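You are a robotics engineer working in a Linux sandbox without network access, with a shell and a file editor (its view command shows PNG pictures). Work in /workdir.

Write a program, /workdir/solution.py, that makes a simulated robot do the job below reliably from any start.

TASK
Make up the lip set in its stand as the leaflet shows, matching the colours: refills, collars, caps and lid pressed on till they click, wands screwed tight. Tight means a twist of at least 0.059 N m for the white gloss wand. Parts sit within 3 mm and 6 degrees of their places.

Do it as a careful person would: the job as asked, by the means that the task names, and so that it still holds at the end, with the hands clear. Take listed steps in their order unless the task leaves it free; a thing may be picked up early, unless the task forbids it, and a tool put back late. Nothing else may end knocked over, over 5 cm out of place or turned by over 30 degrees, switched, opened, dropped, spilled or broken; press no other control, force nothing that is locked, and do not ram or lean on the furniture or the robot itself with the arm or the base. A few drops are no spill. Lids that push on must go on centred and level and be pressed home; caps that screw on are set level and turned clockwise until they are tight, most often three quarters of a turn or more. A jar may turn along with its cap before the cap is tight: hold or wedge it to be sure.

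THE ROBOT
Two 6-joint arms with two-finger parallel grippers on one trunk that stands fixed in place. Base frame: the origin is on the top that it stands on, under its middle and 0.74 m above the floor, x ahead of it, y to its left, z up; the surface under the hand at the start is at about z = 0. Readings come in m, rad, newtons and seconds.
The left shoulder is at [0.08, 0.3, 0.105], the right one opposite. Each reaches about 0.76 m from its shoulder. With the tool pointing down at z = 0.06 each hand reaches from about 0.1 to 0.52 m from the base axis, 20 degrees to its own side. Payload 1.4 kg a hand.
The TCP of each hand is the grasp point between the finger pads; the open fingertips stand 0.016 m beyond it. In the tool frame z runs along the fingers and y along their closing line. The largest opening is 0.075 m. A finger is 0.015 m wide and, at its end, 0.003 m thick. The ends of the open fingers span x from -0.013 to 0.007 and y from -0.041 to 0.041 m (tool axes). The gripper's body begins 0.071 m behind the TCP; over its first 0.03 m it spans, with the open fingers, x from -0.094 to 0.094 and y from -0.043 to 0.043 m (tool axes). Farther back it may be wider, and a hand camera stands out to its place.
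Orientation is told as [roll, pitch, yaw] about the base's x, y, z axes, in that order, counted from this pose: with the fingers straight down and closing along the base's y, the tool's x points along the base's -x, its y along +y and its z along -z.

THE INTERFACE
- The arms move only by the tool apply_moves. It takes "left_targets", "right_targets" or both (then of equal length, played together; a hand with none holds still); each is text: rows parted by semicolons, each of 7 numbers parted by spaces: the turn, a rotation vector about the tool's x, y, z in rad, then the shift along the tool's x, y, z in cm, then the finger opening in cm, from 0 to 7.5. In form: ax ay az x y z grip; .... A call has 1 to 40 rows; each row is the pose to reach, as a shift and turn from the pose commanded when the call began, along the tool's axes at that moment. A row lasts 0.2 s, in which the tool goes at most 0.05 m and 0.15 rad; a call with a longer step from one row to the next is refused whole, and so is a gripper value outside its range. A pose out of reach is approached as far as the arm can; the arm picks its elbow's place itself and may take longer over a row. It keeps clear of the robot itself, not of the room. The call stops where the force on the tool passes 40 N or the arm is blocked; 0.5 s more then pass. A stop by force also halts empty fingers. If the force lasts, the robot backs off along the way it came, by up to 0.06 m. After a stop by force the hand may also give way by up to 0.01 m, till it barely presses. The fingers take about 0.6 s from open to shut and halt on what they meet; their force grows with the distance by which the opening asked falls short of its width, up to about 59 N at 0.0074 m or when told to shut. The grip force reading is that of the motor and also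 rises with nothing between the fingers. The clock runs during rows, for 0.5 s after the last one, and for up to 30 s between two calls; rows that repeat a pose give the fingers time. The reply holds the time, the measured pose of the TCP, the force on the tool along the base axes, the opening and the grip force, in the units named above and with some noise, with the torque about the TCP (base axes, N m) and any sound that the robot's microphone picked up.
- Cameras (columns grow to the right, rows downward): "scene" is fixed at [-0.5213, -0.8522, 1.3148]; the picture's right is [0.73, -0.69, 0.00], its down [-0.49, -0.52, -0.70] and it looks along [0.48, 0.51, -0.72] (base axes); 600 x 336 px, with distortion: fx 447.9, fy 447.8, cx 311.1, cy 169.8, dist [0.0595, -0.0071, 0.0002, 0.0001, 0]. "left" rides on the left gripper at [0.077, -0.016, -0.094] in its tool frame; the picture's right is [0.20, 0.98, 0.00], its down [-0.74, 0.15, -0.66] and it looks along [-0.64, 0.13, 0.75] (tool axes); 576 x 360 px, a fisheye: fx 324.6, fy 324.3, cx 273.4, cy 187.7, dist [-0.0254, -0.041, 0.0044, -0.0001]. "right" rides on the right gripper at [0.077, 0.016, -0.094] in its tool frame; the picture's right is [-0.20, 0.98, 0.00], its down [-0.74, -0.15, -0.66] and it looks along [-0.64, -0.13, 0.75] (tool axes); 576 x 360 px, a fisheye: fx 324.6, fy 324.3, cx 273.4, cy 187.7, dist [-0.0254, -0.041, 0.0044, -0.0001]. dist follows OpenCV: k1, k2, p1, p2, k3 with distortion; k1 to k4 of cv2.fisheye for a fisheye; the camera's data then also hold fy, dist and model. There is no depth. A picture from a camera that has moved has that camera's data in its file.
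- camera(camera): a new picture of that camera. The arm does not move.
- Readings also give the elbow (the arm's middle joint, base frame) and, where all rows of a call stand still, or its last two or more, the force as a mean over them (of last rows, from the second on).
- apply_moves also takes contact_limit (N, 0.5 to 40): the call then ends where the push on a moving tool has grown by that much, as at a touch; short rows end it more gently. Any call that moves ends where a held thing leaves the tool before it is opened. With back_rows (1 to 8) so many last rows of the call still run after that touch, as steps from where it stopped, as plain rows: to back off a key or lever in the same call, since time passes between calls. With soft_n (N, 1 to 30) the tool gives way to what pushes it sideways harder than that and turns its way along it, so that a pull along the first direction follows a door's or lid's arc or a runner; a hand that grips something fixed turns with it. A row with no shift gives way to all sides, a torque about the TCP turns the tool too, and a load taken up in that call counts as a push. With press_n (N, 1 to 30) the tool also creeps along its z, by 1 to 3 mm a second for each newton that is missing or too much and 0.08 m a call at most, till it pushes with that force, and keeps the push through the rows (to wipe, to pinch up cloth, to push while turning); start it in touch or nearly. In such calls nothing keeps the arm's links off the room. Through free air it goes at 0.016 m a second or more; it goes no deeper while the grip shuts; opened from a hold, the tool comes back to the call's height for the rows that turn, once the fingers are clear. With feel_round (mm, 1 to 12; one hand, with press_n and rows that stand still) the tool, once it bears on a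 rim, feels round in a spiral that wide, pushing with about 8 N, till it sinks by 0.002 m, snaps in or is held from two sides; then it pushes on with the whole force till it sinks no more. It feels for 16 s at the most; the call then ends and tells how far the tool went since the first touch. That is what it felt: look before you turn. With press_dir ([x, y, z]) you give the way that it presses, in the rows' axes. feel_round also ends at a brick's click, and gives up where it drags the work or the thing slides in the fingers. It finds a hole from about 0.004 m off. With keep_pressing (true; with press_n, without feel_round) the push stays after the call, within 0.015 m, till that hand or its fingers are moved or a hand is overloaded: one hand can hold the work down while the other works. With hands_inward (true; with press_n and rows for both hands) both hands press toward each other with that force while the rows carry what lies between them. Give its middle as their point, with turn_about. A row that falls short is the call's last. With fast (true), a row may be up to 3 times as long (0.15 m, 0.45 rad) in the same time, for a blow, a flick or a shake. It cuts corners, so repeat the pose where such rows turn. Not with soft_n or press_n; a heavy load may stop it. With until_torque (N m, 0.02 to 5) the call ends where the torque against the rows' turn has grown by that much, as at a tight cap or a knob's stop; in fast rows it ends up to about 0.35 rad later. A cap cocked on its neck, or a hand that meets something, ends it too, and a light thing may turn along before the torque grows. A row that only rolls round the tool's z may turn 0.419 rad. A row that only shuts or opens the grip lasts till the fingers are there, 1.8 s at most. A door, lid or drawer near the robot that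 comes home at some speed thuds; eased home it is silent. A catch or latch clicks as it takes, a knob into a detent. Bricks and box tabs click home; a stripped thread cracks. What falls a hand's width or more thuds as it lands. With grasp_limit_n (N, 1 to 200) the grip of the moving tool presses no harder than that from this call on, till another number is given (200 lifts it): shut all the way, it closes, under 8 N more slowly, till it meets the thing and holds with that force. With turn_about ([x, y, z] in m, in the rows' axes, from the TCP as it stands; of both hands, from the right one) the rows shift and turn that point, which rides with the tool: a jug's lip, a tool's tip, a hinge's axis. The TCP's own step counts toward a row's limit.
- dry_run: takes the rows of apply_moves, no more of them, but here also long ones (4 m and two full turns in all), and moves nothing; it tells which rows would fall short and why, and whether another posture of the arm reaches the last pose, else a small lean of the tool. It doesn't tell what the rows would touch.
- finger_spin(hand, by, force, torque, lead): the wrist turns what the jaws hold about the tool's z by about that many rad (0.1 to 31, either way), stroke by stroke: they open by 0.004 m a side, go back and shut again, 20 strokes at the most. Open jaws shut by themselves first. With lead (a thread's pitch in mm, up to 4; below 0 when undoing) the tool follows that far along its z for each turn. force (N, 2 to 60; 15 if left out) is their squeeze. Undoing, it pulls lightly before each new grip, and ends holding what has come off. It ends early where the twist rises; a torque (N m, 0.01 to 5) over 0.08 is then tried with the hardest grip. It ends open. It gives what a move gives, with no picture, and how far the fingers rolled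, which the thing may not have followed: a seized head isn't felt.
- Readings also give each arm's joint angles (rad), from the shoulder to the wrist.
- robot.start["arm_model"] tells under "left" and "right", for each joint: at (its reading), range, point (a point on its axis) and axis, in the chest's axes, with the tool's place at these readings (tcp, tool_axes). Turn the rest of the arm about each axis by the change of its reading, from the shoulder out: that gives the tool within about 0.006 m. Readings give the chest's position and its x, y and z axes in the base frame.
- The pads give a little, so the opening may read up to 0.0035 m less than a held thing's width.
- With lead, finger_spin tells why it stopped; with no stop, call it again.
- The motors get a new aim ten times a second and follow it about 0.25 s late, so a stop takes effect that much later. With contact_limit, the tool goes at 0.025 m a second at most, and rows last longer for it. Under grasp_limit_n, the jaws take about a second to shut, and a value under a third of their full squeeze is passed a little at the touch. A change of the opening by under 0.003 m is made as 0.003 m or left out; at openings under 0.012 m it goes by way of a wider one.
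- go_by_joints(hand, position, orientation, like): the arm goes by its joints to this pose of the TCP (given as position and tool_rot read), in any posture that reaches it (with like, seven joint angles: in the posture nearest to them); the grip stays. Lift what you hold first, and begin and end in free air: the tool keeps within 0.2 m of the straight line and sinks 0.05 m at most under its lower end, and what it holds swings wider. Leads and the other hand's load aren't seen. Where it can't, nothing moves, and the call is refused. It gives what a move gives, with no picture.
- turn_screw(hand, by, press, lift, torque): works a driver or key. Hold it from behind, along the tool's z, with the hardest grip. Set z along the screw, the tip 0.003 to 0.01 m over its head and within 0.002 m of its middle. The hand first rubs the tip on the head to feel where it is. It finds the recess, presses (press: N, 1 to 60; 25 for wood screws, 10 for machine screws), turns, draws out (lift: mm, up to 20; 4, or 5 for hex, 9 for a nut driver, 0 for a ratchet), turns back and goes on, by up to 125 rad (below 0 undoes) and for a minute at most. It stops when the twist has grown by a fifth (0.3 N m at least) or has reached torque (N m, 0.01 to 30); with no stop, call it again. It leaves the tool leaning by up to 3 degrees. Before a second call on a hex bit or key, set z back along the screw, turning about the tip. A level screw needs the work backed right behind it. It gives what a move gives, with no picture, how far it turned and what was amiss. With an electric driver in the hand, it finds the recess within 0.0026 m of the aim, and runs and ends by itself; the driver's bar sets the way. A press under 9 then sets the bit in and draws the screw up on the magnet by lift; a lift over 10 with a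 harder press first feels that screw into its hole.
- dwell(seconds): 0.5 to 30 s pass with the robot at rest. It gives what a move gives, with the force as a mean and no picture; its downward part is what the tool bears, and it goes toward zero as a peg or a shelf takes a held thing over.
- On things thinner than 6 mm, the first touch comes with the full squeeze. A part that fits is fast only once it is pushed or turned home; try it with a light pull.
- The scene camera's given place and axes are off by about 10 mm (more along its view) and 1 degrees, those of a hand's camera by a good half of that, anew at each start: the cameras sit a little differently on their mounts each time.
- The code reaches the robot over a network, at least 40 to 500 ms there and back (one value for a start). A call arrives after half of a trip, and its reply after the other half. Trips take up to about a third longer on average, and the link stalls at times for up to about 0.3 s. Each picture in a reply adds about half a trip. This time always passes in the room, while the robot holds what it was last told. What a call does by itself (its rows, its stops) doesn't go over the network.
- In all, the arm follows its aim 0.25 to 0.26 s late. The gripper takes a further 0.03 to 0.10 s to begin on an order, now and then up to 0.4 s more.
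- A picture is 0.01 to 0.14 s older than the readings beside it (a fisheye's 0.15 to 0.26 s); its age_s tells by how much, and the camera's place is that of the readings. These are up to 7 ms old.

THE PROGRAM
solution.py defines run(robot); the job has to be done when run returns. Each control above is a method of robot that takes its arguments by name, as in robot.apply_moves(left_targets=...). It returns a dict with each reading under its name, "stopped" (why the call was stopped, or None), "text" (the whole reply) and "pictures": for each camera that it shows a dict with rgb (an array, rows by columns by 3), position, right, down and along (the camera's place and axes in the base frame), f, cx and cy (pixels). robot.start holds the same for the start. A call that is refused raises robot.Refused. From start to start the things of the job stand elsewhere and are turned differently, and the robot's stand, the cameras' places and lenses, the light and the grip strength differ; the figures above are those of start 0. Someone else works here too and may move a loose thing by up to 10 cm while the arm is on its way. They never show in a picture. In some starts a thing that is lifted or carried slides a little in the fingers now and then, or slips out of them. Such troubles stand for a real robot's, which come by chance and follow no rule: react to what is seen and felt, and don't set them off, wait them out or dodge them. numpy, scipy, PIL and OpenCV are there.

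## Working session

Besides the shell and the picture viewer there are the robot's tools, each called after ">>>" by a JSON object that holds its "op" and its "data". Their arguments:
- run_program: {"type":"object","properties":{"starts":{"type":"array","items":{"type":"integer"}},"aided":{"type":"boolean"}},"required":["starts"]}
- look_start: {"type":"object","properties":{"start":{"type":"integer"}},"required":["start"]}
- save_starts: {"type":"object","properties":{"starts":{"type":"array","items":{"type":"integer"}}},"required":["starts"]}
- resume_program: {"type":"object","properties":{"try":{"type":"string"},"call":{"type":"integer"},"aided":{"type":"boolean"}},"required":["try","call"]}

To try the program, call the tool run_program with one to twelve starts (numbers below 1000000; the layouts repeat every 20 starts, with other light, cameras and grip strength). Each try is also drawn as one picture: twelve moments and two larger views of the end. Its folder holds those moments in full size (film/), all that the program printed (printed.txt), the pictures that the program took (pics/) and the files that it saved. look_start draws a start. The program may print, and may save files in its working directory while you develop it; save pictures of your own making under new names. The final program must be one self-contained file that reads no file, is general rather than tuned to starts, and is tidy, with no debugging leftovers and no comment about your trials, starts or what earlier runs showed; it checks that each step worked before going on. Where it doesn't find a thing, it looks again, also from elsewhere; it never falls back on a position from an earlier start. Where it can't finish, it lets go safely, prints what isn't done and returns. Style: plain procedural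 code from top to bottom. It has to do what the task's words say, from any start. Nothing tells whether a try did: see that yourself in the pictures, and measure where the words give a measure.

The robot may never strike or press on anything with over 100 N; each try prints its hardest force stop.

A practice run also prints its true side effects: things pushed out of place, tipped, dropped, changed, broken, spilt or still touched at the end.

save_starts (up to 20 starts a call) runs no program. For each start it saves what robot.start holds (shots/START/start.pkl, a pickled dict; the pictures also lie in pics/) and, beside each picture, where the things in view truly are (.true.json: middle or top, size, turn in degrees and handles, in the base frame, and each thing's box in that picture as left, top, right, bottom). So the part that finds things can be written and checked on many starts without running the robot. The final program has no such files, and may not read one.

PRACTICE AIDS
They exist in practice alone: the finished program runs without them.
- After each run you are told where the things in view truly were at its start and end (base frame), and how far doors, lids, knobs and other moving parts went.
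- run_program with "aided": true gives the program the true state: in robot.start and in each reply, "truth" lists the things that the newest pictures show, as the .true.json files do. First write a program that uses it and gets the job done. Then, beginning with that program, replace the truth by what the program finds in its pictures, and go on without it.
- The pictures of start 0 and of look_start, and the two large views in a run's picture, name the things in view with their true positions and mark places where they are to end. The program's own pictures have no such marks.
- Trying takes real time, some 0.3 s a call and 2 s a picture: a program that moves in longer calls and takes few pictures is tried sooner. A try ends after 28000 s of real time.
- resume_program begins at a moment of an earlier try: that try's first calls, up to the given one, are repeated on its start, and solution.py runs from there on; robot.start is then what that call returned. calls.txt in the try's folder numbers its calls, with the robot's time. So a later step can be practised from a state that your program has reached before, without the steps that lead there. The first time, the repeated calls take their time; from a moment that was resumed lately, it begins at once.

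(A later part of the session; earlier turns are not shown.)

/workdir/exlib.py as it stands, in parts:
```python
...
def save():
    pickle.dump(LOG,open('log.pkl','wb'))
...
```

>>> {"op": "run_program", "data": {"starts": [60,61,62,63,64,65,66,67,68,69]}}

```text
start 60: the program ran to its end; ended at 1694 s after 1035 calls; force stops 0; side effects: none; picture: runs/028_start60/film.png
truly, at the start (base frame, m): stone lip set stand middle [0.313, -0.052, 0.015], turned -30.0 degrees; red lipstick case middle [0.275, 0.141, 0.026], turned 92.0 degrees; pink lipstick case middle [0.271, 0.265, 0.026], turned 92.0 degrees; purple lipstick case middle [0.273, 0.203, 0.026], turned 92.0 degrees; orange gloss tube middle [0.334, -0.303, 0.044], turned 95.0 degrees; brown gloss tube middle [0.339, -0.365, 0.044], turned 95.0 degrees; teal gloss tube middle [0.328, -0.241, 0.044], turned 95.0 degrees; green balm pot middle [0.294, 0.322, 0.02], turned 92.0 degrees; red lipstick refill middle [0.343, 0.205, 0.029], turned 92.0 degrees; gold lipstick cap middle [0.411, 0.269, 0.032], turned 92.0 degrees; pink lipstick refill middle [0.345, 0.143, 0.029], turned 92.0 degrees; gold lipstick cap middle [0.413, 0.207, 0.032], turned 92.0 degrees; purple lipstick refill middle [0.341, 0.267, 0.029], turned 92.0 degrees; gold lipstick cap middle [0.415, 0.145, 0.032], turned 92.0 degrees; gold gloss collar middle [0.259, -0.247, 0.01], turned 95.0 degrees; white gloss wand middle [0.4, -0.235, 0.05], turned 95.0 degrees
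truly, at the end (base frame, m): stone lip set stand middle [0.313, -0.052, 0.015], turned -30.0 degrees; pink lipstick case middle [0.273, -0.062, 0.035], turned 60.0 degrees; purple lipstick case middle [0.318, -0.088, 0.035], turned 60.0 degrees; orange gloss tube middle [0.256, 0.013, 0.045], turned 148.0 degrees; brown gloss tube middle [0.301, -0.013, 0.045], turned 147.0 degrees; teal gloss tube middle [0.346, -0.039, 0.045], turned 148.0 degrees; green balm pot middle [0.383, -0.092, 0.035], turned -120.0 degrees; gold lipstick cap middle [0.228, -0.036, 0.071], turned 33.0 degrees; gold lipstick cap middle [0.273, -0.062, 0.071], turned 47.0 degrees; gold lipstick cap middle [0.318, -0.088, 0.071], turned 39.0 degrees; white gloss wand middle [0.256, 0.013, 0.069], turned 140.0 degrees; gold gloss collar middle [0.301, -0.013, 0.069], turned 167.0 degrees; white gloss wand middle [0.301, -0.013, 0.069], turned 143.0 degrees; gold gloss collar middle [0.346, -0.039, 0.069], turned 176.0 degrees; white gloss wand middle [0.346, -0.039, 0.069], turned 146.0 degrees; gold balm lid middle [0.383, -0.092, 0.049], turned 56.0 degrees
collar at the teal pocket: the gold collar is not where it was
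The lip set is made up.

start 61: the program ran to its end; ended at 2078 s after 1151 calls; force stops 0; side effects: none; picture: runs/028_start61/film.png
truly, at the start (base frame, m): stone lip set stand middle [0.387, -0.11, 0.015], turned 86.0 degrees; red lipstick case middle [0.308, 0.082, 0.026], turned 90.0 degrees; pink lipstick case middle [0.308, 0.206, 0.026], turned 90.0 degrees; purple lipstick case middle [0.308, 0.144, 0.026], turned 90.0 degrees; orange gloss tube middle [0.385, -0.359, 0.044], turned 88.0 degrees; brown gloss tube middle [0.383, -0.421, 0.044], turned 88.0 degrees; teal gloss tube middle [0.386, -0.297, 0.044], turned 88.0 degrees; green balm pot middle [0.333, 0.263, 0.02], turned 90.0 degrees; red lipstick refill middle [0.378, 0.144, 0.029], turned 90.0 degrees; gold lipstick cap middle [0.448, 0.206, 0.032], turned 90.0 degrees; pink lipstick refill middle [0.378, 0.082, 0.029], turned 90.0 degrees; gold lipstick cap middle [0.448, 0.144, 0.032], turned 90.0 degrees; purple lipstick refill middle [0.378, 0.206, 0.029], turned 90.0 degrees; gold lipstick cap middle [0.448, 0.082, 0.032], turned 90.0 degrees; gold gloss collar middle [0.316, -0.295, 0.01], turned 88.0 degrees; white gloss wand middle [0.458, -0.299, 0.05], turned 88.0 degrees
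truly, at the end (base frame, m): stone lip set stand middle [0.387, -0.11, 0.015], turned 86.0 degrees; red lipstick case middle [0.41, -0.193, 0.035], turned 86.0 degrees; pink lipstick case middle [0.413, -0.141, 0.035], turned -4.0 degrees; purple lipstick case middle [0.417, -0.089, 0.035], turned 86.0 degrees; orange gloss tube middle [0.354, -0.19, 0.045], turned 84.0 degrees; brown gloss tube middle [0.357, -0.138, 0.045], turned 84.0 degrees; teal gloss tube middle [0.36, -0.086, 0.045], turned 84.0 degrees; green balm pot middle [0.392, -0.031, 0.035], turned -4.0 degrees; gold lipstick cap middle [0.41, -0.193, 0.071], turned -17.0 degrees; gold lipstick cap middle [0.413, -0.141, 0.071], turned -2.0 degrees; gold lipstick cap middle [0.417, -0.089, 0.071], turned 77.0 degrees; gold gloss collar middle [0.354, -0.19, 0.069], turned 101.0 degrees; white gloss wand middle [0.354, -0.19, 0.069], turned 6.0 degrees; gold gloss collar middle [0.357, -0.138, 0.069], turned 127.0 degrees; white gloss wand middle [0.357, -0.138, 0.069], turned 122.0 degrees; gold gloss collar middle [0.36, -0.086, 0.069], turned 144.0 degrees
collar at the teal pocket: the gold collar did not click
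The lip set is made up.

start 62: the program ran to its end; ended at 1642 s after 1005 calls; force stops 0; side effects: none; picture: runs/028_start62/film.png
truly, at the start (base frame, m): stone lip set stand middle [0.358, -0.017, 0.015], turned -9.0 degrees; red lipstick case middle [0.316, 0.196, 0.026], turned 92.0 degrees; pink lipstick case middle [0.312, 0.32, 0.026], turned 92.0 degrees; purple lipstick case middle [0.314, 0.258, 0.026], turned 92.0 degrees; orange gloss tube middle [0.394, -0.246, 0.044], turned 87.0 degrees; brown gloss tube middle [0.391, -0.307, 0.044], turned 87.0 degrees; teal gloss tube middle [0.397, -0.184, 0.044], turned 87.0 degrees; green balm pot middle [0.335, 0.377, 0.02], turned 92.0 degrees; red lipstick refill middle [0.384, 0.26, 0.029], turned 92.0 degrees; gold lipstick cap middle [0.452, 0.324, 0.032], turned 92.0 degrees; pink lipstick refill middle [0.386, 0.198, 0.029], turned 92.0 degrees; gold lipstick cap middle [0.454, 0.262, 0.032], turned 92.0 degrees; purple lipstick refill middle [0.382, 0.322, 0.029], turned 92.0 degrees; gold lipstick cap middle [0.456, 0.2, 0.032], turned 92.0 degrees; gold gloss collar middle [0.327, -0.18, 0.01], turned 87.0 degrees; white gloss wand middle [0.469, -0.187, 0.05], turned 87.0 degrees
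truly, at the end (base frame, m): stone lip set stand middle [0.358, -0.017, 0.015], turned -9.0 degrees; red lipstick case middle [0.273, -0.032, 0.035], turned -9.0 degrees; pink lipstick case middle [0.325, -0.04, 0.035], turned -9.0 degrees; purple lipstick case middle [0.376, -0.049, 0.035], turned 81.0 degrees; brown gloss tube middle [0.333, 0.015, 0.045], turned 169.0 degrees; teal gloss tube middle [0.384, 0.007, 0.045], turned 169.0 degrees; green balm pot middle [0.438, -0.03, 0.035], turned -99.0 degrees; gold lipstick cap middle [0.273, -0.032, 0.071], turned 30.0 degrees; gold lipstick cap middle [0.325, -0.04, 0.071], turned 45.0 degrees; gold lipstick cap middle [0.376, -0.049, 0.071], turned 58.0 degrees; white gloss wand middle [0.282, 0.024, 0.069], turned 126.0 degrees; gold gloss collar middle [0.333, 0.015, 0.069], turned 123.0 degrees; white gloss wand middle [0.333, 0.015, 0.069], turned 129.0 degrees; gold gloss collar middle [0.384, 0.007, 0.069], turned 130.0 degrees; white gloss wand middle [0.384, 0.007, 0.069], turned 132.0 degrees; gold balm lid middle [0.438, -0.03, 0.049], turned 18.0 degrees
The lip set is made up.

start 63: the program ran to its end; ended at 1809 s after 978 calls; force stops 0; side effects: none; picture: runs/028_start63/film.png
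truly, at the start (base frame, m): stone lip set stand middle [0.309, 0.024, 0.015], turned -10.0 degrees; red lipstick case middle [0.264, 0.196, 0.026], turned 93.0 degrees; pink lipstick case middle [0.258, 0.32, 0.026], turned 93.0 degrees; purple lipstick case middle [0.261, 0.258, 0.026], turned 93.0 degrees; orange gloss tube middle [0.338, -0.267, 0.044], turned 83.0 degrees; brown gloss tube middle [0.33, -0.329, 0.044], turned 83.0 degrees; teal gloss tube middle [0.346, -0.206, 0.044], turned 83.0 degrees; green balm pot middle [0.281, 0.378, 0.02], turned 93.0 degrees; red lipstick refill middle [0.331, 0.261, 0.029], turned 93.0 degrees; gold lipstick cap middle [0.398, 0.326, 0.032], turned 93.0 degrees; pink lipstick refill middle [0.334, 0.199, 0.029], turned 93.0 degrees; gold lipstick cap middle [0.401, 0.264, 0.032], turned 93.0 degrees; purple lipstick refill middle [0.328, 0.323, 0.029], turned 93.0 degrees; gold lipstick cap middle [0.404, 0.202, 0.032], turned 93.0 degrees; gold gloss collar middle [0.277, -0.197, 0.01], turned 83.0 degrees; white gloss wand middle [0.417, -0.215, 0.05], turned 83.0 degrees
truly, at the end (base frame, m): stone lip set stand middle [0.309, 0.024, 0.015], turned -10.0 degrees; red lipstick case middle [0.223, 0.011, 0.035], turned -10.0 degrees; pink lipstick case middle [0.274, 0.001, 0.035], turned -10.0 degrees; purple lipstick case middle [0.325, -0.008, 0.035], turned -10.0 degrees; brown gloss tube middle [0.284, 0.057, 0.045], turned 168.0 degrees; teal gloss tube middle [0.335, 0.047, 0.045], turned 167.0 degrees; green balm pot middle [0.388, 0.009, 0.035], turned 80.0 degrees; gold lipstick cap middle [0.223, 0.011, 0.071], turned 28.0 degrees; gold lipstick cap middle [0.274, 0.001, 0.071], turned 44.0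 degrees; gold lipstick cap middle [0.325, -0.008, 0.071], turned 59.0 degrees; white gloss wand middle [0.233, 0.066, 0.069], turned 132.0 degrees; gold gloss collar middle [0.284, 0.057, 0.069], turned 128.0 degrees; white gloss wand middle [0.284, 0.057, 0.069], turned 135.0 degrees; gold gloss collar middle [0.335, 0.047, 0.069], turned 157.0 degrees; white gloss wand middle [0.335, 0.047, 0.069], turned 138.0 degrees; gold balm lid middle [0.388, 0.009, 0.049], turned 57.0 degrees
The lip set is made up.

start 64: the program ran to its end; ended at 1955 s after 1070 calls; force stops 0; side effects: none; picture: runs/028_start64/film.png
truly, at the start (base frame, m): stone lip set stand middle [0.329, -0.142, 0.015], turned -94.0 degrees; red lipstick case middle [0.31, 0.05, 0.026], turned 86.0 degrees; pink lipstick case middle [0.318, 0.173, 0.026], turned 86.0 degrees; purple lipstick case middle [0.314, 0.112, 0.026], turned 86.0 degrees; orange gloss tube middle [0.38, -0.404, 0.044], turned 91.0 degrees; brown gloss tube middle [0.381, -0.466, 0.044], turned 91.0 degrees; teal gloss tube middle [0.379, -0.342, 0.044], turned 91.0 degrees; green balm pot middle [0.346, 0.229, 0.02], turned 86.0 degrees; red lipstick refill middle [0.384, 0.107, 0.029], turned 86.0 degrees; gold lipstick cap middle [0.458, 0.165, 0.032], turned 86.0 degrees; pink lipstick refill middle [0.38, 0.045, 0.029], turned 86.0 degrees; gold lipstick cap middle [0.454, 0.103, 0.032], turned 86.0 degrees; purple lipstick refill middle [0.388, 0.169, 0.029], turned 86.0 degrees; gold lipstick cap middle [0.45, 0.041, 0.032], turned 86.0 degrees; gold gloss collar middle [0.309, -0.343, 0.01], turned 91.0 degrees; white gloss wand middle [0.451, -0.341, 0.05], turned 91.0 degrees
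truly, at the end (base frame, m): stone lip set stand middle [0.329, -0.142, 0.015], turned -94.0 degrees; purple lipstick case middle [0.3, -0.162, 0.035], turned 86.0 degrees; orange gloss tube middle [0.363, -0.063, 0.045], turned 83.0 degrees; brown gloss tube middle [0.359, -0.114, 0.045], turned 84.0 degrees; teal gloss tube middle [0.355, -0.166, 0.045], turned 83.0 degrees; green balm pot middle [0.324, -0.222, 0.035], turned -4.0 degrees; gold lipstick cap middle [0.308, -0.059, 0.071], turned 49.0 degrees; gold lipstick cap middle [0.304, -0.111, 0.071], turned 53.0 degrees; gold lipstick cap middle [0.3, -0.162, 0.071], turned 77.0 degrees; white gloss wand middle [0.363, -0.063, 0.069], turned 131.0 degrees; white gloss wand middle [0.359, -0.114, 0.069], turned 135.0 degrees; gold gloss collar middle [0.355, -0.166, 0.069], turned 144.0 degrees; white gloss wand middle [0.355, -0.166, 0.069], turned 135.0 degrees; gold balm lid middle [0.324, -0.222, 0.049], turned -1.0 degrees; lilac t-shirt middle [0.388, 0.441, 0.04], its own corners (two of the hem, then the upper outer ends) [[0.393, 0.522, 0.007], [0.411, 0.446, 0.006], [0.29, 0.425, 0.006], [0.461, 0.502, 0.008]], the middle of its top edge [0.335, 0.349, 0.007], 17% lying open; white laundry basket middle [0.378, 0.45, 0.05], turned 180.0 degrees
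The lip set is made up.

start 65: the program ran to its end; ended at 1669 s after 1043 calls; force stops 0; side effects: none; picture: runs/028_start65/film.png
truly, at the start (base frame, m): stone lip set stand middle [0.35, -0.134, 0.015], turned 163.0 degrees; red lipstick case middle [0.322, 0.029, 0.026], turned 90.0 degrees; pink lipstick case middle [0.323, 0.153, 0.026], turned 90.0 degrees; purple lipstick case middle [0.322, 0.091, 0.026], turned 90.0 degrees; orange gloss tube middle [0.385, -0.399, 0.044], turned 95.0 degrees; brown gloss tube middle [0.39, -0.461, 0.044], turned 95.0 degrees; teal gloss tube middle [0.38, -0.337, 0.044], turned 95.0 degrees; green balm pot middle [0.348, 0.21, 0.02], turned 90.0 degrees; red lipstick refill middle [0.392, 0.09, 0.029], turned 90.0 degrees; gold lipstick cap middle [0.463, 0.152, 0.032], turned 90.0 degrees; pink lipstick refill middle [0.392, 0.028, 0.029], turned 90.0 degrees; gold lipstick cap middle [0.462, 0.09, 0.032], turned 90.0 degrees; purple lipstick refill middle [0.393, 0.152, 0.029], turned 90.0 degrees; gold lipstick cap middle [0.462, 0.028, 0.032], turned 90.0 degrees; gold gloss collar middle [0.31, -0.343, 0.01], turned 95.0 degrees; white gloss wand middle [0.452, -0.331, 0.05], turned 95.0 degrees
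truly, at the end (base frame, m): stone lip set stand middle [0.35, -0.134, 0.015], turned 163.0 degrees; red lipstick case middle [0.437, -0.13, 0.035], turned 73.0 degrees; pink lipstick case middle [0.388, -0.116, 0.035], turned -17.0 degrees; purple lipstick case middle [0.338, -0.101, 0.035], turned -17.0 degrees; orange gloss tube middle [0.421, -0.184, 0.045], turned 72.0 degrees; brown gloss tube middle [0.371, -0.169, 0.045], turned 71.0 degrees; teal gloss tube middle [0.321, -0.155, 0.045], turned 161.0 degrees; green balm pot middle [0.274, -0.112, 0.035], turned 73.0 degrees; gold lipstick cap middle [0.437, -0.13, 0.071], turned -4.0 degrees; gold lipstick cap middle [0.388, -0.116, 0.071], turned 66.0 degrees; gold lipstick cap middle [0.338, -0.101, 0.071], turned 87.0 degrees; gold gloss collar middle [0.421, -0.184, 0.069], turned 120.0 degrees; white gloss wand middle [0.421, -0.184, 0.069], turned 116.0 degrees; gold gloss collar middle [0.371, -0.169, 0.069], turned 137.0 degrees; white gloss wand middle [0.371, -0.169, 0.069], turned 127.0 degrees; gold gloss collar middle [0.321, -0.155, 0.069], turned 151.0 degrees
The lip set is made up.

start 66: the program ran to its end; ended at 1853 s after 1100 calls; force stops 0; side effects: none; picture: runs/028_start66/film.png
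truly, at the start (base frame, m): stone lip set stand middle [0.374, -0.141, 0.015], turned -3.0 degrees; red lipstick case middle [0.326, 0.086, 0.026], turned 92.0 degrees; pink lipstick case middle [0.322, 0.21, 0.026], turned 92.0 degrees; purple lipstick case middle [0.324, 0.148, 0.026], turned 92.0 degrees; orange gloss tube middle [0.384, -0.365, 0.044], turned 87.0 degrees; brown gloss tube middle [0.381, -0.427, 0.044], turned 87.0 degrees; teal gloss tube middle [0.387, -0.303, 0.044], turned 87.0 degrees; green balm pot middle [0.345, 0.268, 0.02], turned 92.0 degrees; red lipstick refill middle [0.394, 0.151, 0.029], turned 92.0 degrees; gold lipstick cap middle [0.462, 0.215, 0.032], turned 92.0 degrees; pink lipstick refill middle [0.396, 0.089, 0.029], turned 92.0 degrees; gold lipstick cap middle [0.464, 0.153, 0.032], turned 92.0 degrees; purple lipstick refill middle [0.392, 0.213, 0.029], turned 92.0 degrees; gold lipstick cap middle [0.466, 0.091, 0.032], turned 92.0 degrees; gold gloss collar middle [0.317, -0.299, 0.01], turned 87.0 degrees; white gloss wand middle [0.459, -0.307, 0.05], turned 87.0 degrees
truly, at the end (base frame, m): stone lip set stand middle [0.374, -0.141, 0.015], turned -3.0 degrees; red lipstick case middle [0.291, -0.164, 0.035], turned -3.0 degrees; pink lipstick case middle [0.343, -0.166, 0.035], turned -93.0 degrees; purple lipstick case middle [0.395, -0.169, 0.035], turned -3.0 degrees; orange gloss tube middle [0.294, -0.108, 0.045], turned 85.0 degrees; brown gloss tube middle [0.346, -0.111, 0.045], turned 85.0 degrees; teal gloss tube middle [0.398, -0.114, 0.045], turned 85.0 degrees; green balm pot middle [0.454, -0.145, 0.035], turned -93.0 degrees; gold lipstick cap middle [0.291, -0.164, 0.071], turned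 40.0 degrees; gold lipstick cap middle [0.343, -0.166, 0.071], turned 1.0 degrees; gold lipstick cap middle [0.395, -0.169, 0.071], turned 92.0 degrees; gold gloss collar middle [0.294, -0.108, 0.069], turned 125.0 degrees; white gloss wand middle [0.294, -0.108, 0.069], turned 126.0 degrees; white gloss wand middle [0.346, -0.111, 0.069], turned 132.0 degrees; white gloss wand middle [0.398, -0.114, 0.069], turned 133.0 degrees; gold balm lid middle [0.454, -0.145, 0.049], turned -38.0 degrees
The lip set is made up.

start 67: the program ran to its end; ended at 1712 s after 1043 calls; force stops 0; side effects: none; picture: runs/028_start67/film.png
truly, at the start (base frame, m): stone lip set stand middle [0.371, -0.156, 0.015], turned 158.0 degrees; red lipstick case middle [0.326, 0.022, 0.026], turned 94.0 degrees; pink lipstick case middle [0.316, 0.145, 0.026], turned 94.0 degrees; purple lipstick case middle [0.321, 0.083, 0.026], turned 94.0 degrees; orange gloss tube middle [0.39, -0.425, 0.044], turned 83.0 degrees; brown gloss tube middle [0.383, -0.487, 0.044], turned 83.0 degrees; teal gloss tube middle [0.397, -0.364, 0.044], turned 83.0 degrees; green balm pot middle [0.337, 0.204, 0.02], turned 94.0 degrees; red lipstick refill middle [0.391, 0.089, 0.029], turned 94.0 degrees; gold lipstick cap middle [0.456, 0.156, 0.032], turned 94.0 degrees; pink lipstick refill middle [0.396, 0.027, 0.029], turned 94.0 degrees; gold lipstick cap middle [0.461, 0.094, 0.032], turned 94.0 degrees; purple lipstick refill middle [0.386, 0.151, 0.029], turned 94.0 degrees; gold lipstick cap middle [0.466, 0.032, 0.032], turned 94.0 degrees; gold gloss collar middle [0.328, -0.356, 0.01], turned 83.0 degrees; white gloss wand middle [0.469, -0.372, 0.05], turned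 83.0 degrees
truly, at the end (base frame, m): stone lip set stand middle [0.371, -0.156, 0.015], turned 158.0 degrees; red lipstick case middle [0.458, -0.16, 0.035], turned 68.0 degrees; pink lipstick case middle [0.41, -0.141, 0.035], turned -22.0 degrees; purple lipstick case middle [0.362, -0.121, 0.035], turned -22.0 degrees; orange gloss tube middle [0.437, -0.213, 0.045], turned 65.0 degrees; brown gloss tube middle [0.388, -0.193, 0.045], turned 66.0 degrees; teal gloss tube middle [0.34, -0.173, 0.045], turned 156.0 degrees; green balm pot middle [0.297, -0.126, 0.035], turned 68.0 degrees; gold lipstick cap middle [0.458, -0.16, 0.071], turned -2.0 degrees; gold lipstick cap middle [0.41, -0.141, 0.071], turned 55.0 degrees; gold lipstick cap middle [0.362, -0.121, 0.071], turned 86.0 degrees; gold gloss collar middle [0.437, -0.213, 0.069], turned 107.0 degrees; white gloss wand middle [0.437, -0.213, 0.069], turned 105.0 degrees; gold gloss collar middle [0.388, -0.193, 0.069], turned 123.0 degrees; white gloss wand middle [0.388, -0.193, 0.069], turned 117.0 degrees; gold gloss collar middle [0.34, -0.173, 0.069], turned 142.0 degrees
collar at the teal pocket: the gold collar is not where it was
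The lip set is made up.

start 68: the program ran to its end; ended at 1684 s after 1034 calls; force stops 0; side effects: none; picture: runs/028_start68/film.png
truly, at the start (base frame, m): stone lip set stand middle [0.29, -0.14, 0.015], turned 178.0 degrees; red lipstick case middle [0.221, 0.076, 0.026], turned 88.0 degrees; pink lipstick case middle [0.225, 0.2, 0.026], turned 88.0 degrees; purple lipstick case middle [0.223, 0.138, 0.026], turned 88.0 degrees; orange gloss tube middle [0.297, -0.37, 0.044], turned 90.0 degrees; brown gloss tube middle [0.297, -0.432, 0.044], turned 90.0 degrees; teal gloss tube middle [0.297, -0.308, 0.044], turned 90.0 degrees; green balm pot middle [0.252, 0.256, 0.02], turned 88.0 degrees; red lipstick refill middle [0.293, 0.136, 0.029], turned 88.0 degrees; gold lipstick cap middle [0.365, 0.195, 0.032], turned 88.0 degrees; pink lipstick refill middle [0.291, 0.074, 0.029], turned 88.0 degrees; gold lipstick cap middle [0.363, 0.133, 0.032], turned 88.0 degrees; purple lipstick refill middle [0.295, 0.198, 0.029], turned 88.0 degrees; gold lipstick cap middle [0.361, 0.071, 0.032], turned 88.0 degrees; gold gloss collar middle [0.227, -0.308, 0.01], turned 90.0 degrees; white gloss wand middle [0.369, -0.309, 0.05], turned 90.0 degrees
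truly, at the end (base frame, m): stone lip set stand middle [0.29, -0.139, 0.015], turned 179.0 degrees; red lipstick case middle [0.373, -0.114, 0.035], turned -1.0 degrees; pink lipstick case middle [0.322, -0.112, 0.035], turned -1.0 degrees; purple lipstick case middle [0.269, -0.111, 0.035], turned -1.0 degrees; orange gloss tube middle [0.372, -0.17, 0.045], turned 86.0 degrees; brown gloss tube middle [0.32, -0.168, 0.045], turned 87.0 degrees; teal gloss tube middle [0.268, -0.167, 0.045], turned 86.0 degrees; green balm pot middle [0.211, -0.138, 0.035], turned 89.0 degrees; gold lipstick cap middle [0.373, -0.114, 0.071], turned 52.0 degrees; gold lipstick cap middle [0.322, -0.112, 0.071], turned 69.0 degrees; gold lipstick cap middle [0.269, -0.111, 0.071], turned 79.0 degrees; gold gloss collar middle [0.372, -0.17, 0.069], turned 152.0 degrees; white gloss wand middle [0.372, -0.17, 0.069], turned 111.0 degrees; gold gloss collar middle [0.32, -0.168, 0.069], turned 157.0 degrees; white gloss wand middle [0.32, -0.168, 0.069], turned 128.0 degrees; gold gloss collar middle [0.268, -0.167, 0.069], turned 157.0 degrees
The lip set is made up.

start 69: the program ran to its end; ended at 2107 s after 1085 calls; force stops 0; side effects: none; picture: runs/028_start69/film.png
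truly, at the start (base frame, m): stone lip set stand middle [0.355, -0.102, 0.015], turned 7.0 degrees; red lipstick case middle [0.313, 0.082, 0.026], turned 88.0 degrees; pink lipstick case middle [0.316, 0.206, 0.026], turned 88.0 degrees; purple lipstick case middle [0.315, 0.144, 0.026], turned 88.0 degrees; orange gloss tube middle [0.393, -0.339, 0.044], turned 92.0 degrees; brown gloss tube middle [0.396, -0.401, 0.044], turned 92.0 degrees; teal gloss tube middle [0.391, -0.277, 0.044], turned 92.0 degrees; green balm pot middle [0.343, 0.262, 0.02], turned 88.0 degrees; red lipstick refill middle [0.385, 0.142, 0.029], turned 88.0 degrees; gold lipstick cap middle [0.456, 0.202, 0.032], turned 88.0 degrees; pink lipstick refill middle [0.383, 0.08, 0.029], turned 88.0 degrees; gold lipstick cap middle [0.455, 0.14, 0.032], turned 88.0 degrees; purple lipstick refill middle [0.386, 0.204, 0.029], turned 88.0 degrees; gold lipstick cap middle [0.453, 0.078, 0.032], turned 88.0 degrees; gold gloss collar middle [0.321, -0.28, 0.01], turned 92.0 degrees; white gloss wand middle [0.463, -0.274, 0.05], turned 92.0 degrees
truly, at the end (base frame, m): stone lip set stand middle [0.355, -0.102, 0.015], turned 7.0 degrees; red lipstick case middle [0.278, -0.14, 0.035], turned 7.0 degrees; pink lipstick case middle [0.33, -0.134, 0.035], turned 7.0 degrees; purple lipstick case middle [0.381, -0.126, 0.035], turned 7.0 degrees; orange gloss tube middle [0.271, -0.085, 0.045], turned 94.0 degrees; brown gloss tube middle [0.322, -0.078, 0.045], turned 95.0 degrees; teal gloss tube middle [0.374, -0.071, 0.045], turned 95.0 degrees; green balm pot middle [0.435, -0.092, 0.035], turned -83.0 degrees; gold lipstick cap middle [0.278, -0.14, 0.071], turned 37.0 degrees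; gold lipstick cap middle [0.33, -0.134, 0.071], turned 51.0 degrees; gold lipstick cap middle [0.381, -0.126, 0.071], turned 94.0 degrees; white gloss wand middle [0.271, -0.085, 0.069], turned 131.0 degrees; gold gloss collar middle [0.322, -0.078, 0.069], turned 139.0 degrees; white gloss wand middle [0.322, -0.078, 0.069], turned 136.0 degrees; gold gloss collar middle [0.374, -0.071, 0.069], turned 148.0 degrees; white gloss wand middle [0.374, -0.071, 0.069], turned 136.0 degrees
The lip set is made up.
```

```bash
cd /workdir && ls runs/028_start61 runs/028_start61/film && head -5 runs/028_start61/calls.txt | cut -c1-300 && python -c "
from PIL import Image
im=Image.open('runs/028_start61/film.png'); print(im.size)"
```

```text
runs/028_start61:
calls.txt
film
film.png
pics
printed.txt
solution.py

runs/028_start61/film:
00_0s.png
01_53s.png
02_117s.png
03_193s.png
04_302s.png
05_466s.png
06_750s.png
07_926s.png
08_1143s.png
09_1412s.png
10_1740s.png
11_2078s.png
1 2.6 s apply_moves
2 3.7 s go_by_joints
3 6.1 s apply_moves
4 7.1 s go_by_joints
5 10.1 s apply_moves
(1280, 1000)
```

View /workdir/runs/028_start61/film.png

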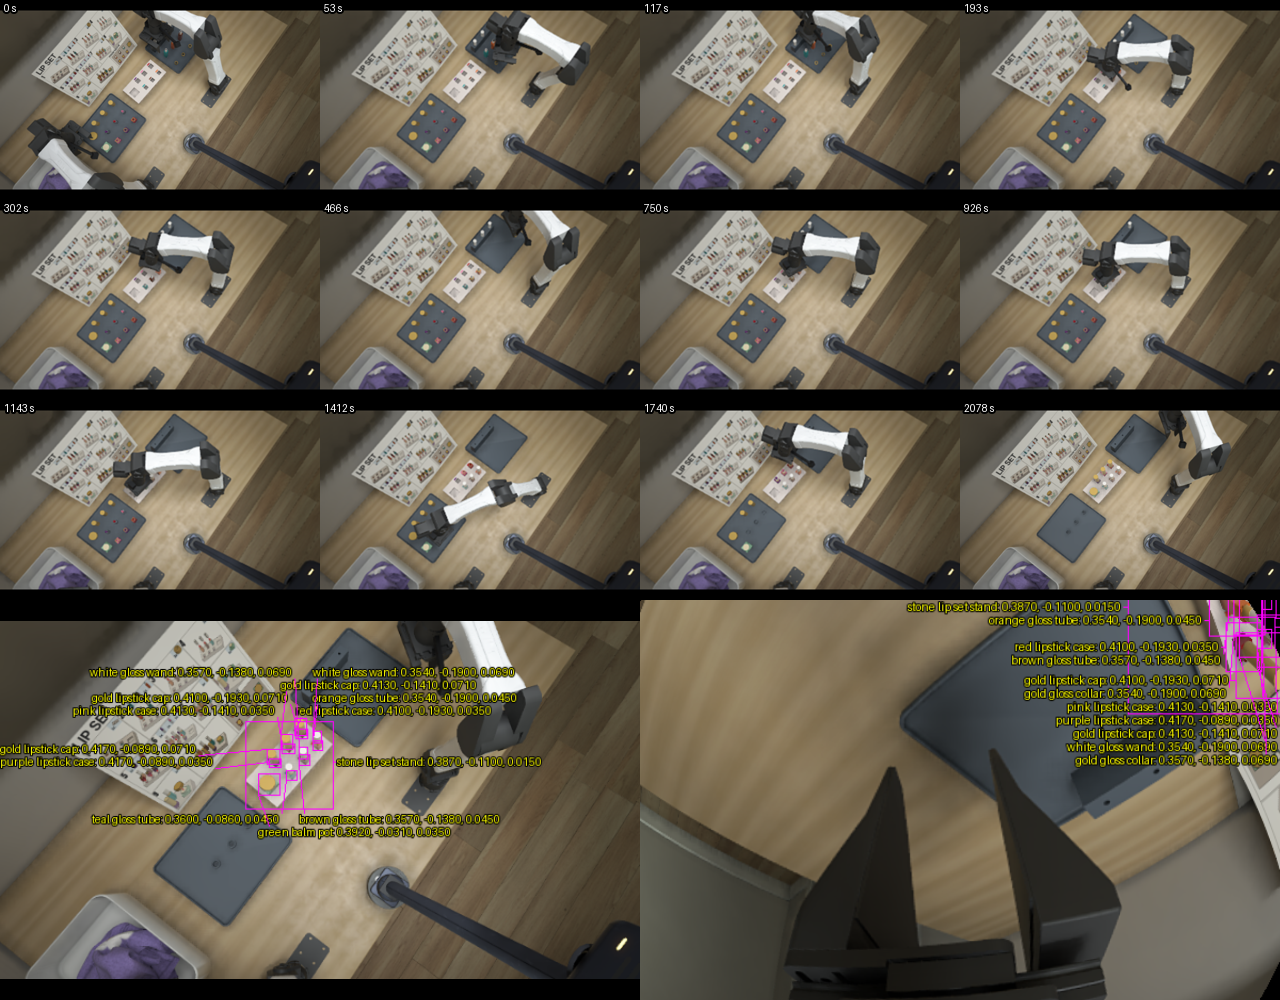

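```bash
cd /workdir && cat > ends.py <<'E'
import sys, glob, os
from PIL import Image, ImageDraw
runs = sys.argv[1:]
W,H=576,360
sheet=Image.new('RGB',(W*3,H*((len(runs)+2)//3)))
for i,r in enumerate(runs):
    p=sorted(glob.glob(f'{r}/pics/*.png'), key=lambda s:int(os.path.basename(s).split('_')[0]))
    p=[q for q in p if 'scene' not in q]
    im=Image.open(p[-1]).convert('RGB')
    d=ImageDraw.Draw(im); d.text((5,5),r+' '+os.path.basename(p[-1]),fill=(255,255,0))
    sheet.paste(im,((i%3)*W,(i//3)*H))
sheet.save('v/ends.png')
E
python ends.py runs/028_start6*; ls runs/028_start61/pics | tail -3
```

```text
997_left.png
999_left.json
999_left.png
```

View /workdir/v/ends.png

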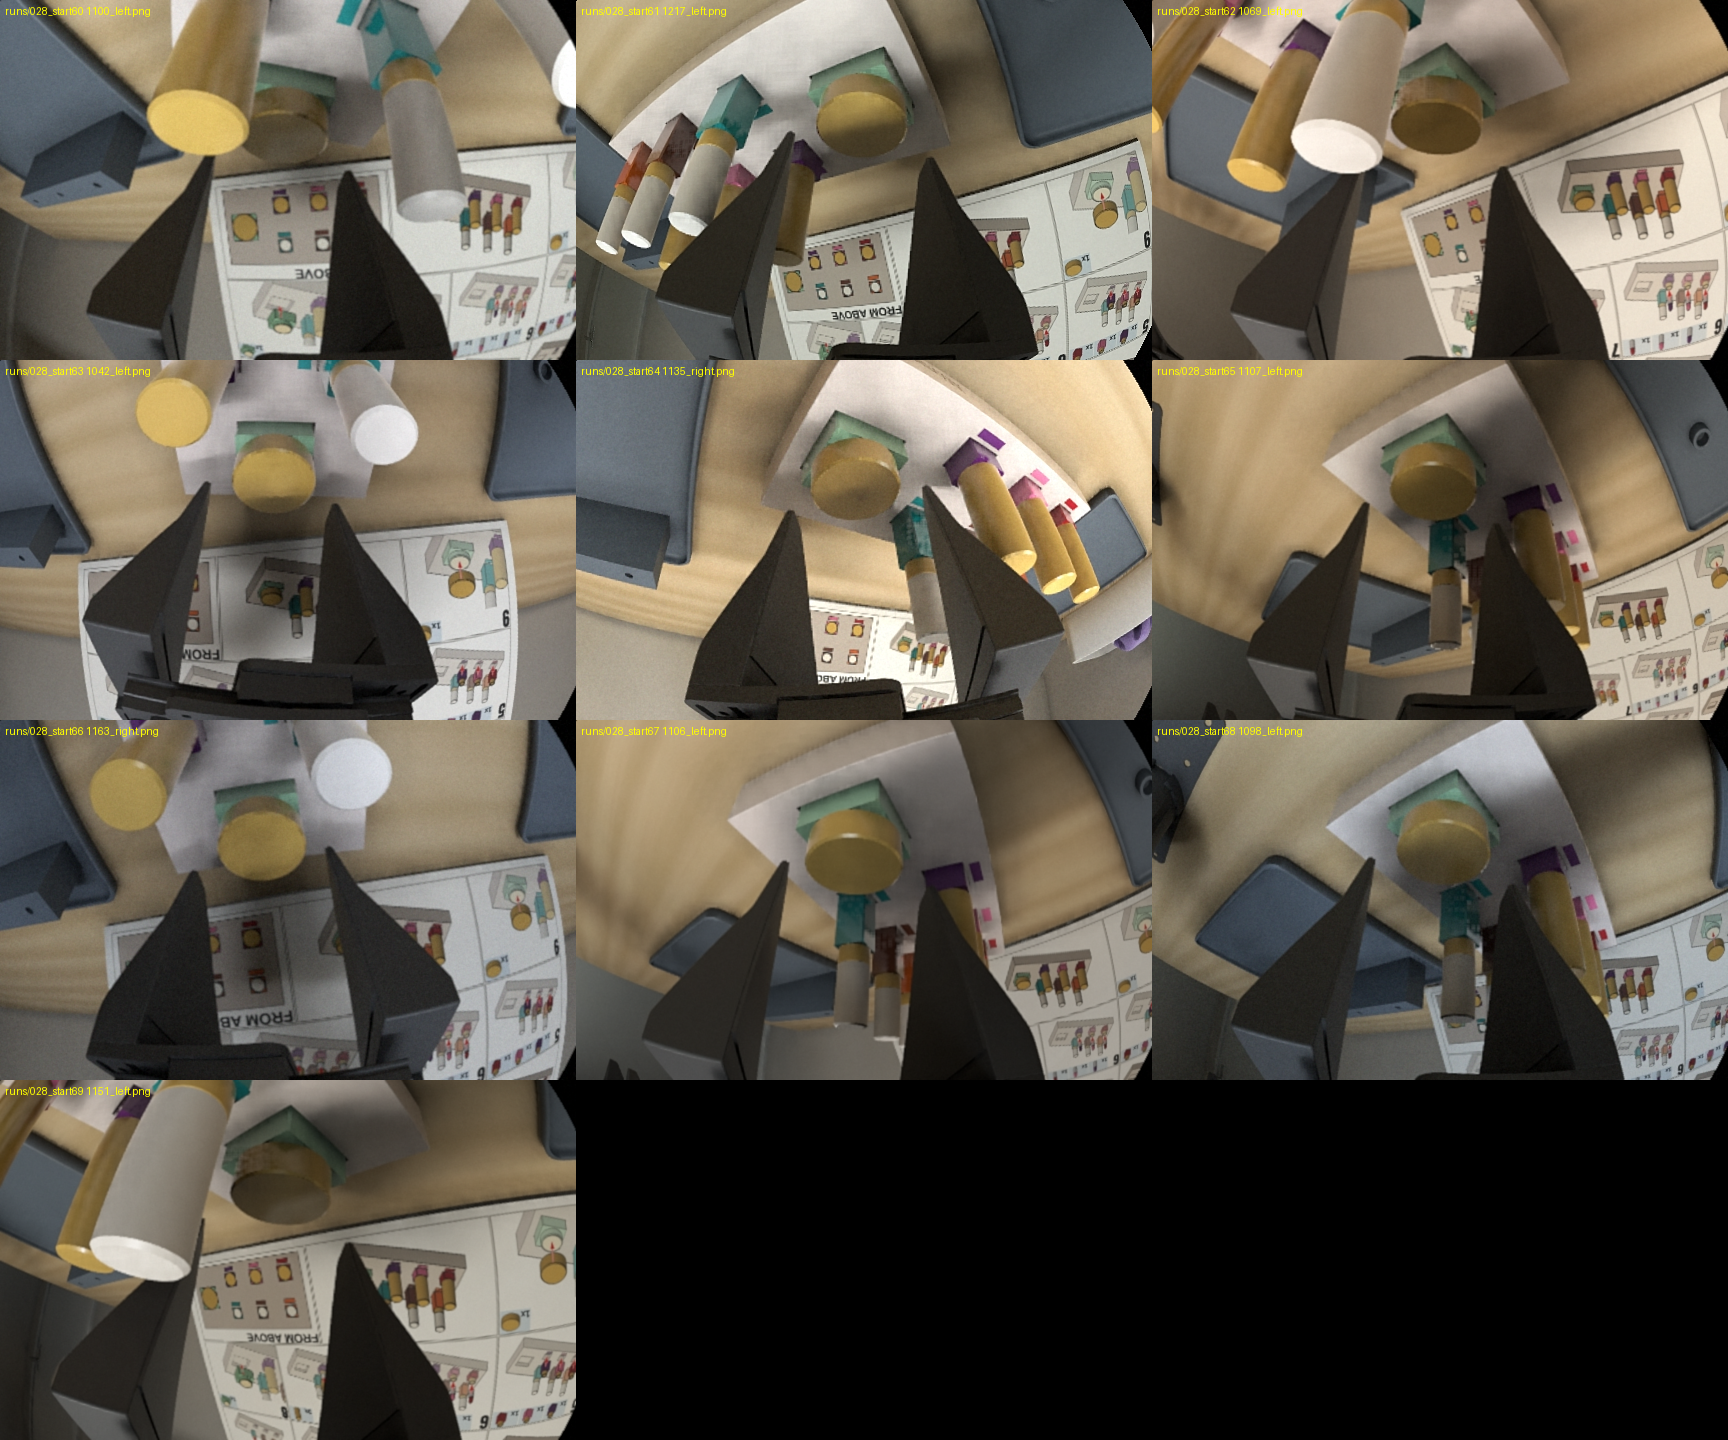

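```bash
cd /workdir && cp solution.py old/final_v1.py && cat src/dev.py && cat e18.py && cat t23.py t24.py && awk '{print $1,$2,$4}' runs/028_start61/calls.txt | sed -n '190,330p' | awk '{printf "%s:%s:%s ", $1,$2,substr($3,1,3)}'; ls runs/028_start61/pics/*.png | sed 's/.*\///' | sort -n | sed -n '60,130p' | tr '\n' ' '
```

```text
# ---- development harness
import pickle, time, sys, traceback
np.set_printoptions(precision=2, suppress=True, linewidth=200)
CALLS = []
LOGF = []
def note(*a):
    s = ' '.join(('%.2f' % x) if isinstance(x, float) else str(x) for x in a)
    LOGF.append('[%d %.0fs] ' % (len(CALLS) + getattr(world, 'call0', 0), getattr(world, 'reply', {}).get('time_s', 0)) + s)
    if getattr(world, 'echo', False): print(LOGF[-1])
class Recorder:
    def __init__(s, robot, keep=False): s.robot, s.start, s.Refused, s.keep = robot, robot.start, robot.Refused, keep
    def __getattr__(s, name):
        def call(**k):
            r = getattr(s.robot, name)(**k)
            q = dict(r)
            if not s.keep and q.get('pictures'): q['pictures'] = {n: {a: b for a, b in p.items() if a != 'rgb'} for n, p in q['pictures'].items()}
            CALLS.append((name, k, q)); return r
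        return call
def dump():
    pickle.dump((world.robot.start, CALLS), open('calls.pkl', 'wb')); open('log.txt', 'w').write('\n'.join(LOGF) + '\n')
def overlay(pic,things=None,s=2,box=None):
    box=box or (0,0,576,360); x0,y0,x1,y1=box
    im=cv2.resize((255*(pic.rgb[y0:y1,x0:x1,::-1]/255.)**.75).astype(np.uint8),None,fx=s,fy=s,interpolation=cv2.INTER_CUBIC)
    for t,e in visible_group(pic,things or world.things):
        uv=drawn(pic,t,e)[0]; col=(255,255,0) if t.kind=='arm' or t.support>=.35 else (0,0,255)
        for u,v in uv: cv2.circle(im,(int((u-x0+.5)*s*8),int((v-y0+.5)*s*8)),7,col,-1,cv2.LINE_AA,3)
    return np.ascontiguousarray(im[::-1,::-1])
def show(pic):
    if not getattr(world, 'overlays', False): return
    cv2.imwrite('o%04d.jpg' % (len(CALLS) + getattr(world, 'call0', 0)), overlay(pic, s=3), [cv2.IMWRITE_JPEG_QUALITY, 88])
def checkpoint():
    n = len(CALLS) + getattr(world, 'call0', 0)
    d = {k: v for k, v in world.__dict__.items() if k not in ('robot', 'reply')}
    pickle.dump(d, open('state%04d.pkl' % n, 'wb')); note('checkpoint', n)
def restore(robot, path, keep=False):
    world.__dict__.update(pickle.load(open(path, 'rb'))); world.robot = Recorder(robot, keep)
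    world.call0 = int(path[-8:-4]); read(robot.start)
def seed_truth(robot):
    c = [t for p in [robot.start['truth']] for t in (p['things'] if isinstance(p, dict) else p) if 'stand' in t['name']][0]['centre']
    s = min(LAYOUTS, key=lambda s: norm(np.array(LAYOUTS[s][0][2][:2]) - c[:2]))
    for k, col, (x, y, z, yaw) in LAYOUTS[s]:
        t = new_thing(k, col, upright((x, y, z), yaw), [0, 0, .02, .001, .001, .0003]); t.sunk_to = {'wand': .043, 'refill': .008}.get(k, 0)
    return s
def find(kind, colour=None):
    return [t for t in world.things if t.kind == kind and colour in (None, t.colour)]
_look = look
def look(arm, pic=None):
    global take_picture
    if pic is None and getattr(world, 'keep_states', True):
        n = len(CALLS) + getattr(world, 'call0', 0) + 1
        d = {k: v for k, v in world.__dict__.items() if k not in ('robot', 'reply')}; d['cov'] = d['cov'].astype(np.float32)
        pickle.dump(d, open('pre%04d.pkl' % n, 'wb'))
    t0 = time.process_time(); keep = take_picture; given = pic
    if given is not None: take_picture = lambda a: given
    try: pic = _look(arm)
    finally: take_picture = keep
    note('      look', arm.name, 'share', float(pic.share), '*' * (pic.trials - 1), 'missing', ['%s %.2f' % (label(t), t.support) for t in pic.missing], 'held', float(arm.held.support) if arm.held else '', 'cpu', time.process_time() - t0)
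    return pic
def truths():
    for n, k, r in CALLS[::-1][:1]:
        t = r.get('truth')
        if t: return t['things'] if isinstance(t, dict) else t
    return []
def true_of(thing):
    c = place_of(thing) @ [0, 0, top_of(thing.kind) / 2, 1]
    T = [x for x in truths() if x['name'].split()[-1] == thing.kind and (thing.kind not in COLOURS or thing.colour in x['name'])]
    return min(T, key=lambda x: norm(x['centre'] - c[:3])) if T else None
def versus(thing, holder):
    a, b = true_of(thing), true_of(holder)
    if not a or not b: return ''
    mid = lambda t: mapped(place_of(t), (0, 0, top_of(t.kind) / 2))
    stand = world.stand; s = true_of(stand)
    turn = wrapped(s['yaw'] * DEG - yaw_of(place_of(stand)), np.pi) if s else 0
    return 'ERR %s tilt %d' % ((about(2, turn) @ (mid(thing) - mid(holder)) - (np.array(a['centre']) - b['centre'])) * 1e3, a['tilt'])
def tr(near, r=.012):
    t = world.reply.get('truth'); t = t['things'] if isinstance(t, dict) else t
    c = place_of(near)[:2, 3]
    return ' '.join('%s(%d,%d,%d t%d y%d)' % (x['name'].split()[-1], *np.round(np.r_[x['centre'][:2], x['foot_top_z'][0]] * 1e3), x['tilt'], x['yaw']) for x in t or [] if norm(x['centre'][:2] - c) < r and 'stand' not in x['name'])
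def new_thing(kind, colour, place, spread):
    thing = Bag(kind=kind, colour=colour, slots=new_slots(np.zeros(6)), done=False, sunk_to=0., support=1., home=place, sightings=2, failures=0, tones=[], alarms=0, twists=[])
    attach(thing, None, place, spread)
    world.things.append(thing)
    return thing


_run = run
def run(robot):
    try: _run(Recorder(robot))
    except Exception as e: print(repr(e)); note(traceback.format_exc())
    finally: dump()
import sys,re,numpy as np,collections
np.set_printoptions(precision=2,suppress=True,linewidth=200)
arr=lambda s:np.array([float(x) for x in re.findall(r'-?\d+\.?\d*(?:e[-+]\d+)?',s)])
att=collections.defaultdict(list); left=collections.defaultdict(list)
for run in sys.argv[1:]:
    L=open(f'runs/{run}/log.txt').read().split('\n'); cur=''; big=[]; tw=[]; sb=[]
    for l in L:
        b=l.split('] ',1)[-1]
        if b.startswith('===='): cur=b.split()[2]; 
        if b.startswith('ENTERED'):
            att[cur].append(int(b.split()[-1]))
            if att[cur][-1]>1: big.append('%s att%d@%s'%(cur,att[cur][-1],l.split()[0][1:]))
        if b.startswith('over'):
            v=arr(b.split('in hand')[1].split(']')[0])
            if abs(v[:3]).max()>70 or abs(v[3:]).max()>4: big.append('%s inhand%s@%s'%(cur,np.round(v).astype(int).tolist(),l.split()[0][1:]))
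        if b.startswith('  stroke'): tw.append(arr(b.split(']')[0]).min())
        if b.startswith('left'):
            left[cur].append(np.r_[arr(b.split(']')[0])[5],float(b.split(']')[1].split()[0])])
        if b.startswith('tight'): big.append(b[6:])
        if b.startswith('sink') or b.startswith('   sink'):
            if 'None' not in b: big.append('STOP@'+l.split()[0][1:])
        if b.startswith('SETBACK'): sb.append(b[8:]+'@'+l.split()[0][1:])
    print(run,L[-2][:14],'; '.join(big),'|',sb[:6])
for k in att: a=np.array(left[k]); print(k,np.bincount(att[k]),'z',np.percentile(a[:,0],[0,10,50,90,100]),'sup',np.percentile(a[:,1],[0,10,50]))
import sys,re,numpy as np,collections
np.set_printoptions(precision=1,suppress=True,linewidth=200)
arr=lambda s:np.array([float(x) for x in re.findall(r'-?\d+\.?\d*(?:e[-+]\d+)?',s.split('[')[1].split(']')[0])])
good=collections.defaultdict(list)
for run in sys.argv[1:]:
    L=open(f'runs/{run}/log.txt').read().split('\n'); cur=''
    for l in L:
        b=l.split('] ',1)[-1].strip()
        if b.startswith('===='): cur=b.split()[2]; arm=b.split()[5]; k=0
        if cur=='wand': continue
        if b.startswith('hover'): h=arr(b); low=np.array([h[1],-h[0]]); low/=np.linalg.norm(low); P=np.array([low,[-low[1],low[0]]])
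        if b.startswith('slid'): s=arr(b)
        if b.startswith('righted'): r=arr(b)
        if b.startswith('seen'):
            e=arr(b); k+=1
            row=np.r_[P@h[3:5],h[5],P@s[3:5],s[5],np.hypot(*s[:2]),P@r[3:5],P@e[3:5],e[5]]
            if e[5]>-3: print(run[4:],l.split()[0][1:],cur,arm,k,'hover',row[:3],'slid',row[3:7],'right',row[7:9],'seen',row[9:])
            else: good[cur].append(row)
for k,v in good.items(): print(k,len(v),np.mean(v,0),np.std(v,0))
190:336.6:cam 191:338.6:app 192:338.8:cam 193:340.6:app 194:342.2:app 195:343.8:app 196:345.3:app 197:347.2:app 198:349.1:app 199:353.5:app 200:353.8:cam 201:356.2:app 202:356.5:cam 203:358.3:app 204:360.1:app 205:361.7:app 206:361.9:cam 207:366.4:app 208:368.7:app 209:369.0:cam 210:370.5:app 211:371.7:app 212:372.9:app 213:374.1:app 214:375.3:app 215:376.6:app 216:377.8:app 217:379.0:app 218:380.2:app 219:382.2:app 220:383.6:app 221:385.6:app 222:385.8:cam 223:389.1:app 224:392.8:app 225:393.1:cam 226:396.0:app 227:396.2:cam 228:398.2:app 229:398.5:cam 230:400.2:app 231:401.9:app 232:403.6:app 233:405.4:app 234:411.0:app 235:411.3:cam 236:413.7:app 237:414.0:cam 238:416.1:app 239:417.6:app 240:417.9:cam 241:420.1:app 242:422.1:app 243:424.1:app 244:428.3:app 245:430.7:app 246:430.9:cam 247:432.5:app 248:433.8:app 249:434.9:app 250:436.1:app 251:437.3:app 252:438.5:app 253:439.7:app 254:440.9:app 255:442.1:app 256:443.3:app 257:444.4:app 258:445.6:app 259:446.8:app 260:448.0:app 261:449.2:app 262:450.4:app 263:451.6:app 264:452.8:app 265:454.6:app 266:457.7:app 267:461.0:app 268:462.1:go_ 269:466.4:app 270:466.7:cam 271:469.7:app 272:470.0:cam 273:472.0:app 274:473.2:app 275:474.4:app 276:475.3:app 277:476.7:app 278:478.7:app 279:478.9:cam 280:482.3:app 281:482.6:cam 282:485.6:app 283:485.9:cam 284:487.9:app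 285:488.1:cam 286:489.9:app 287:491.5:app 288:493.2:app 289:495.0:app 290:500.6:app 291:500.9:cam 292:503.4:app 293:503.7:cam 294:505.6:app 295:507.4:app 296:509.0:app 297:509.3:cam 298:511.5:app 299:513.6:app 300:517.8:app 301:520.1:app 302:520.5:cam 303:521.9:app 304:523.0:app 305:524.2:app 306:525.5:app 307:526.7:app 308:527.8:app 309:529.0:app 310:530.2:app 311:531.3:app 312:532.5:app 313:533.6:app 314:535.8:app 315:537.2:app 316:539.2:app 317:539.5:cam 318:542.9:app 319:546.1:app 320:546.4:cam 321:548.8:app 322:549.0:cam 323:551.0:app 324:552.6:app 325:554.2:app 326:554.5:cam 327:556.3:app 328:557.9:app 329:559.7:app 330:562.9:app 241_right.png 244_right.png 258_right.png 261_right.png 264_right.png 266_right.png 272_right.png 274_right.png 278_right.png 284_right.png 310_right.png 312_right.png 319_right.png 321_right.png 323_right.png 325_right.png 332_right.png 334_right.png 338_right.png 344_right.png 359_right.png 363_right.png 365_right.png 369_right.png 375_right.png 377_right.png 382_right.png 388_right.png 390_right.png 391_right.png 395_right.png 407_right.png 410_right.png 413_right.png 415_right.png 419_right.png 427_right.png 436_right.png 445_right.png 454_right.png 462_right.png 470_right.png 478_right.png 485_right.png 492_right.png 501_right.png 511_right.png 513_right.png 518_right.png 527_right.png 529_right.png 532_right.png 536_right.png 549_right.png 553_right.png 556_right.png 558_right.png 562_right.png 569_right.png 577_right.png 585_right.png 592_right.png 601_right.png 608_right.png 615_right.png 624_right.png 627_right.png 631_right.png 638_right.png 640_right.png 643_right.png 
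```

```bash
cd /workdir && python - <<'E'
import glob,os,json
from PIL import Image, ImageDraw
r='runs/028_start61'
p=sorted(glob.glob(f'{r}/pics/*.png'), key=lambda s:int(os.path.basename(s).split('_')[0]))
p=[q for q in p if 'scene' not in q]
cams=[l.split() for l in open(f'{r}/calls.txt') if 'camera' in l]
print(len(p),len(cams), p[:4])
p=p[-len(cams):]
sel=[(c,q) for c,q in zip(cams,p) if 228<int(c[0])<319]
W,H=432,270
sheet=Image.new('RGB',(W*4,H*((len(sel)+3)//4)))
for i,(c,q) in enumerate(sel):
    im=Image.open(q).convert('RGB').rotate(180).resize((W,H)); ImageDraw.Draw(im).text((5,5),c[0]+' '+os.path.basename(q),fill=(255,255,0))
    sheet.paste(im,((i%4)*W,(i//4)*H))
sheet.save('v/a.png')
E
```

```text
252 250 ['runs/028_start61/pics/000_left.png', 'runs/028_start61/pics/000_right.png', 'runs/028_start61/pics/009_left.png', 'runs/028_start61/pics/012_left.png']
```

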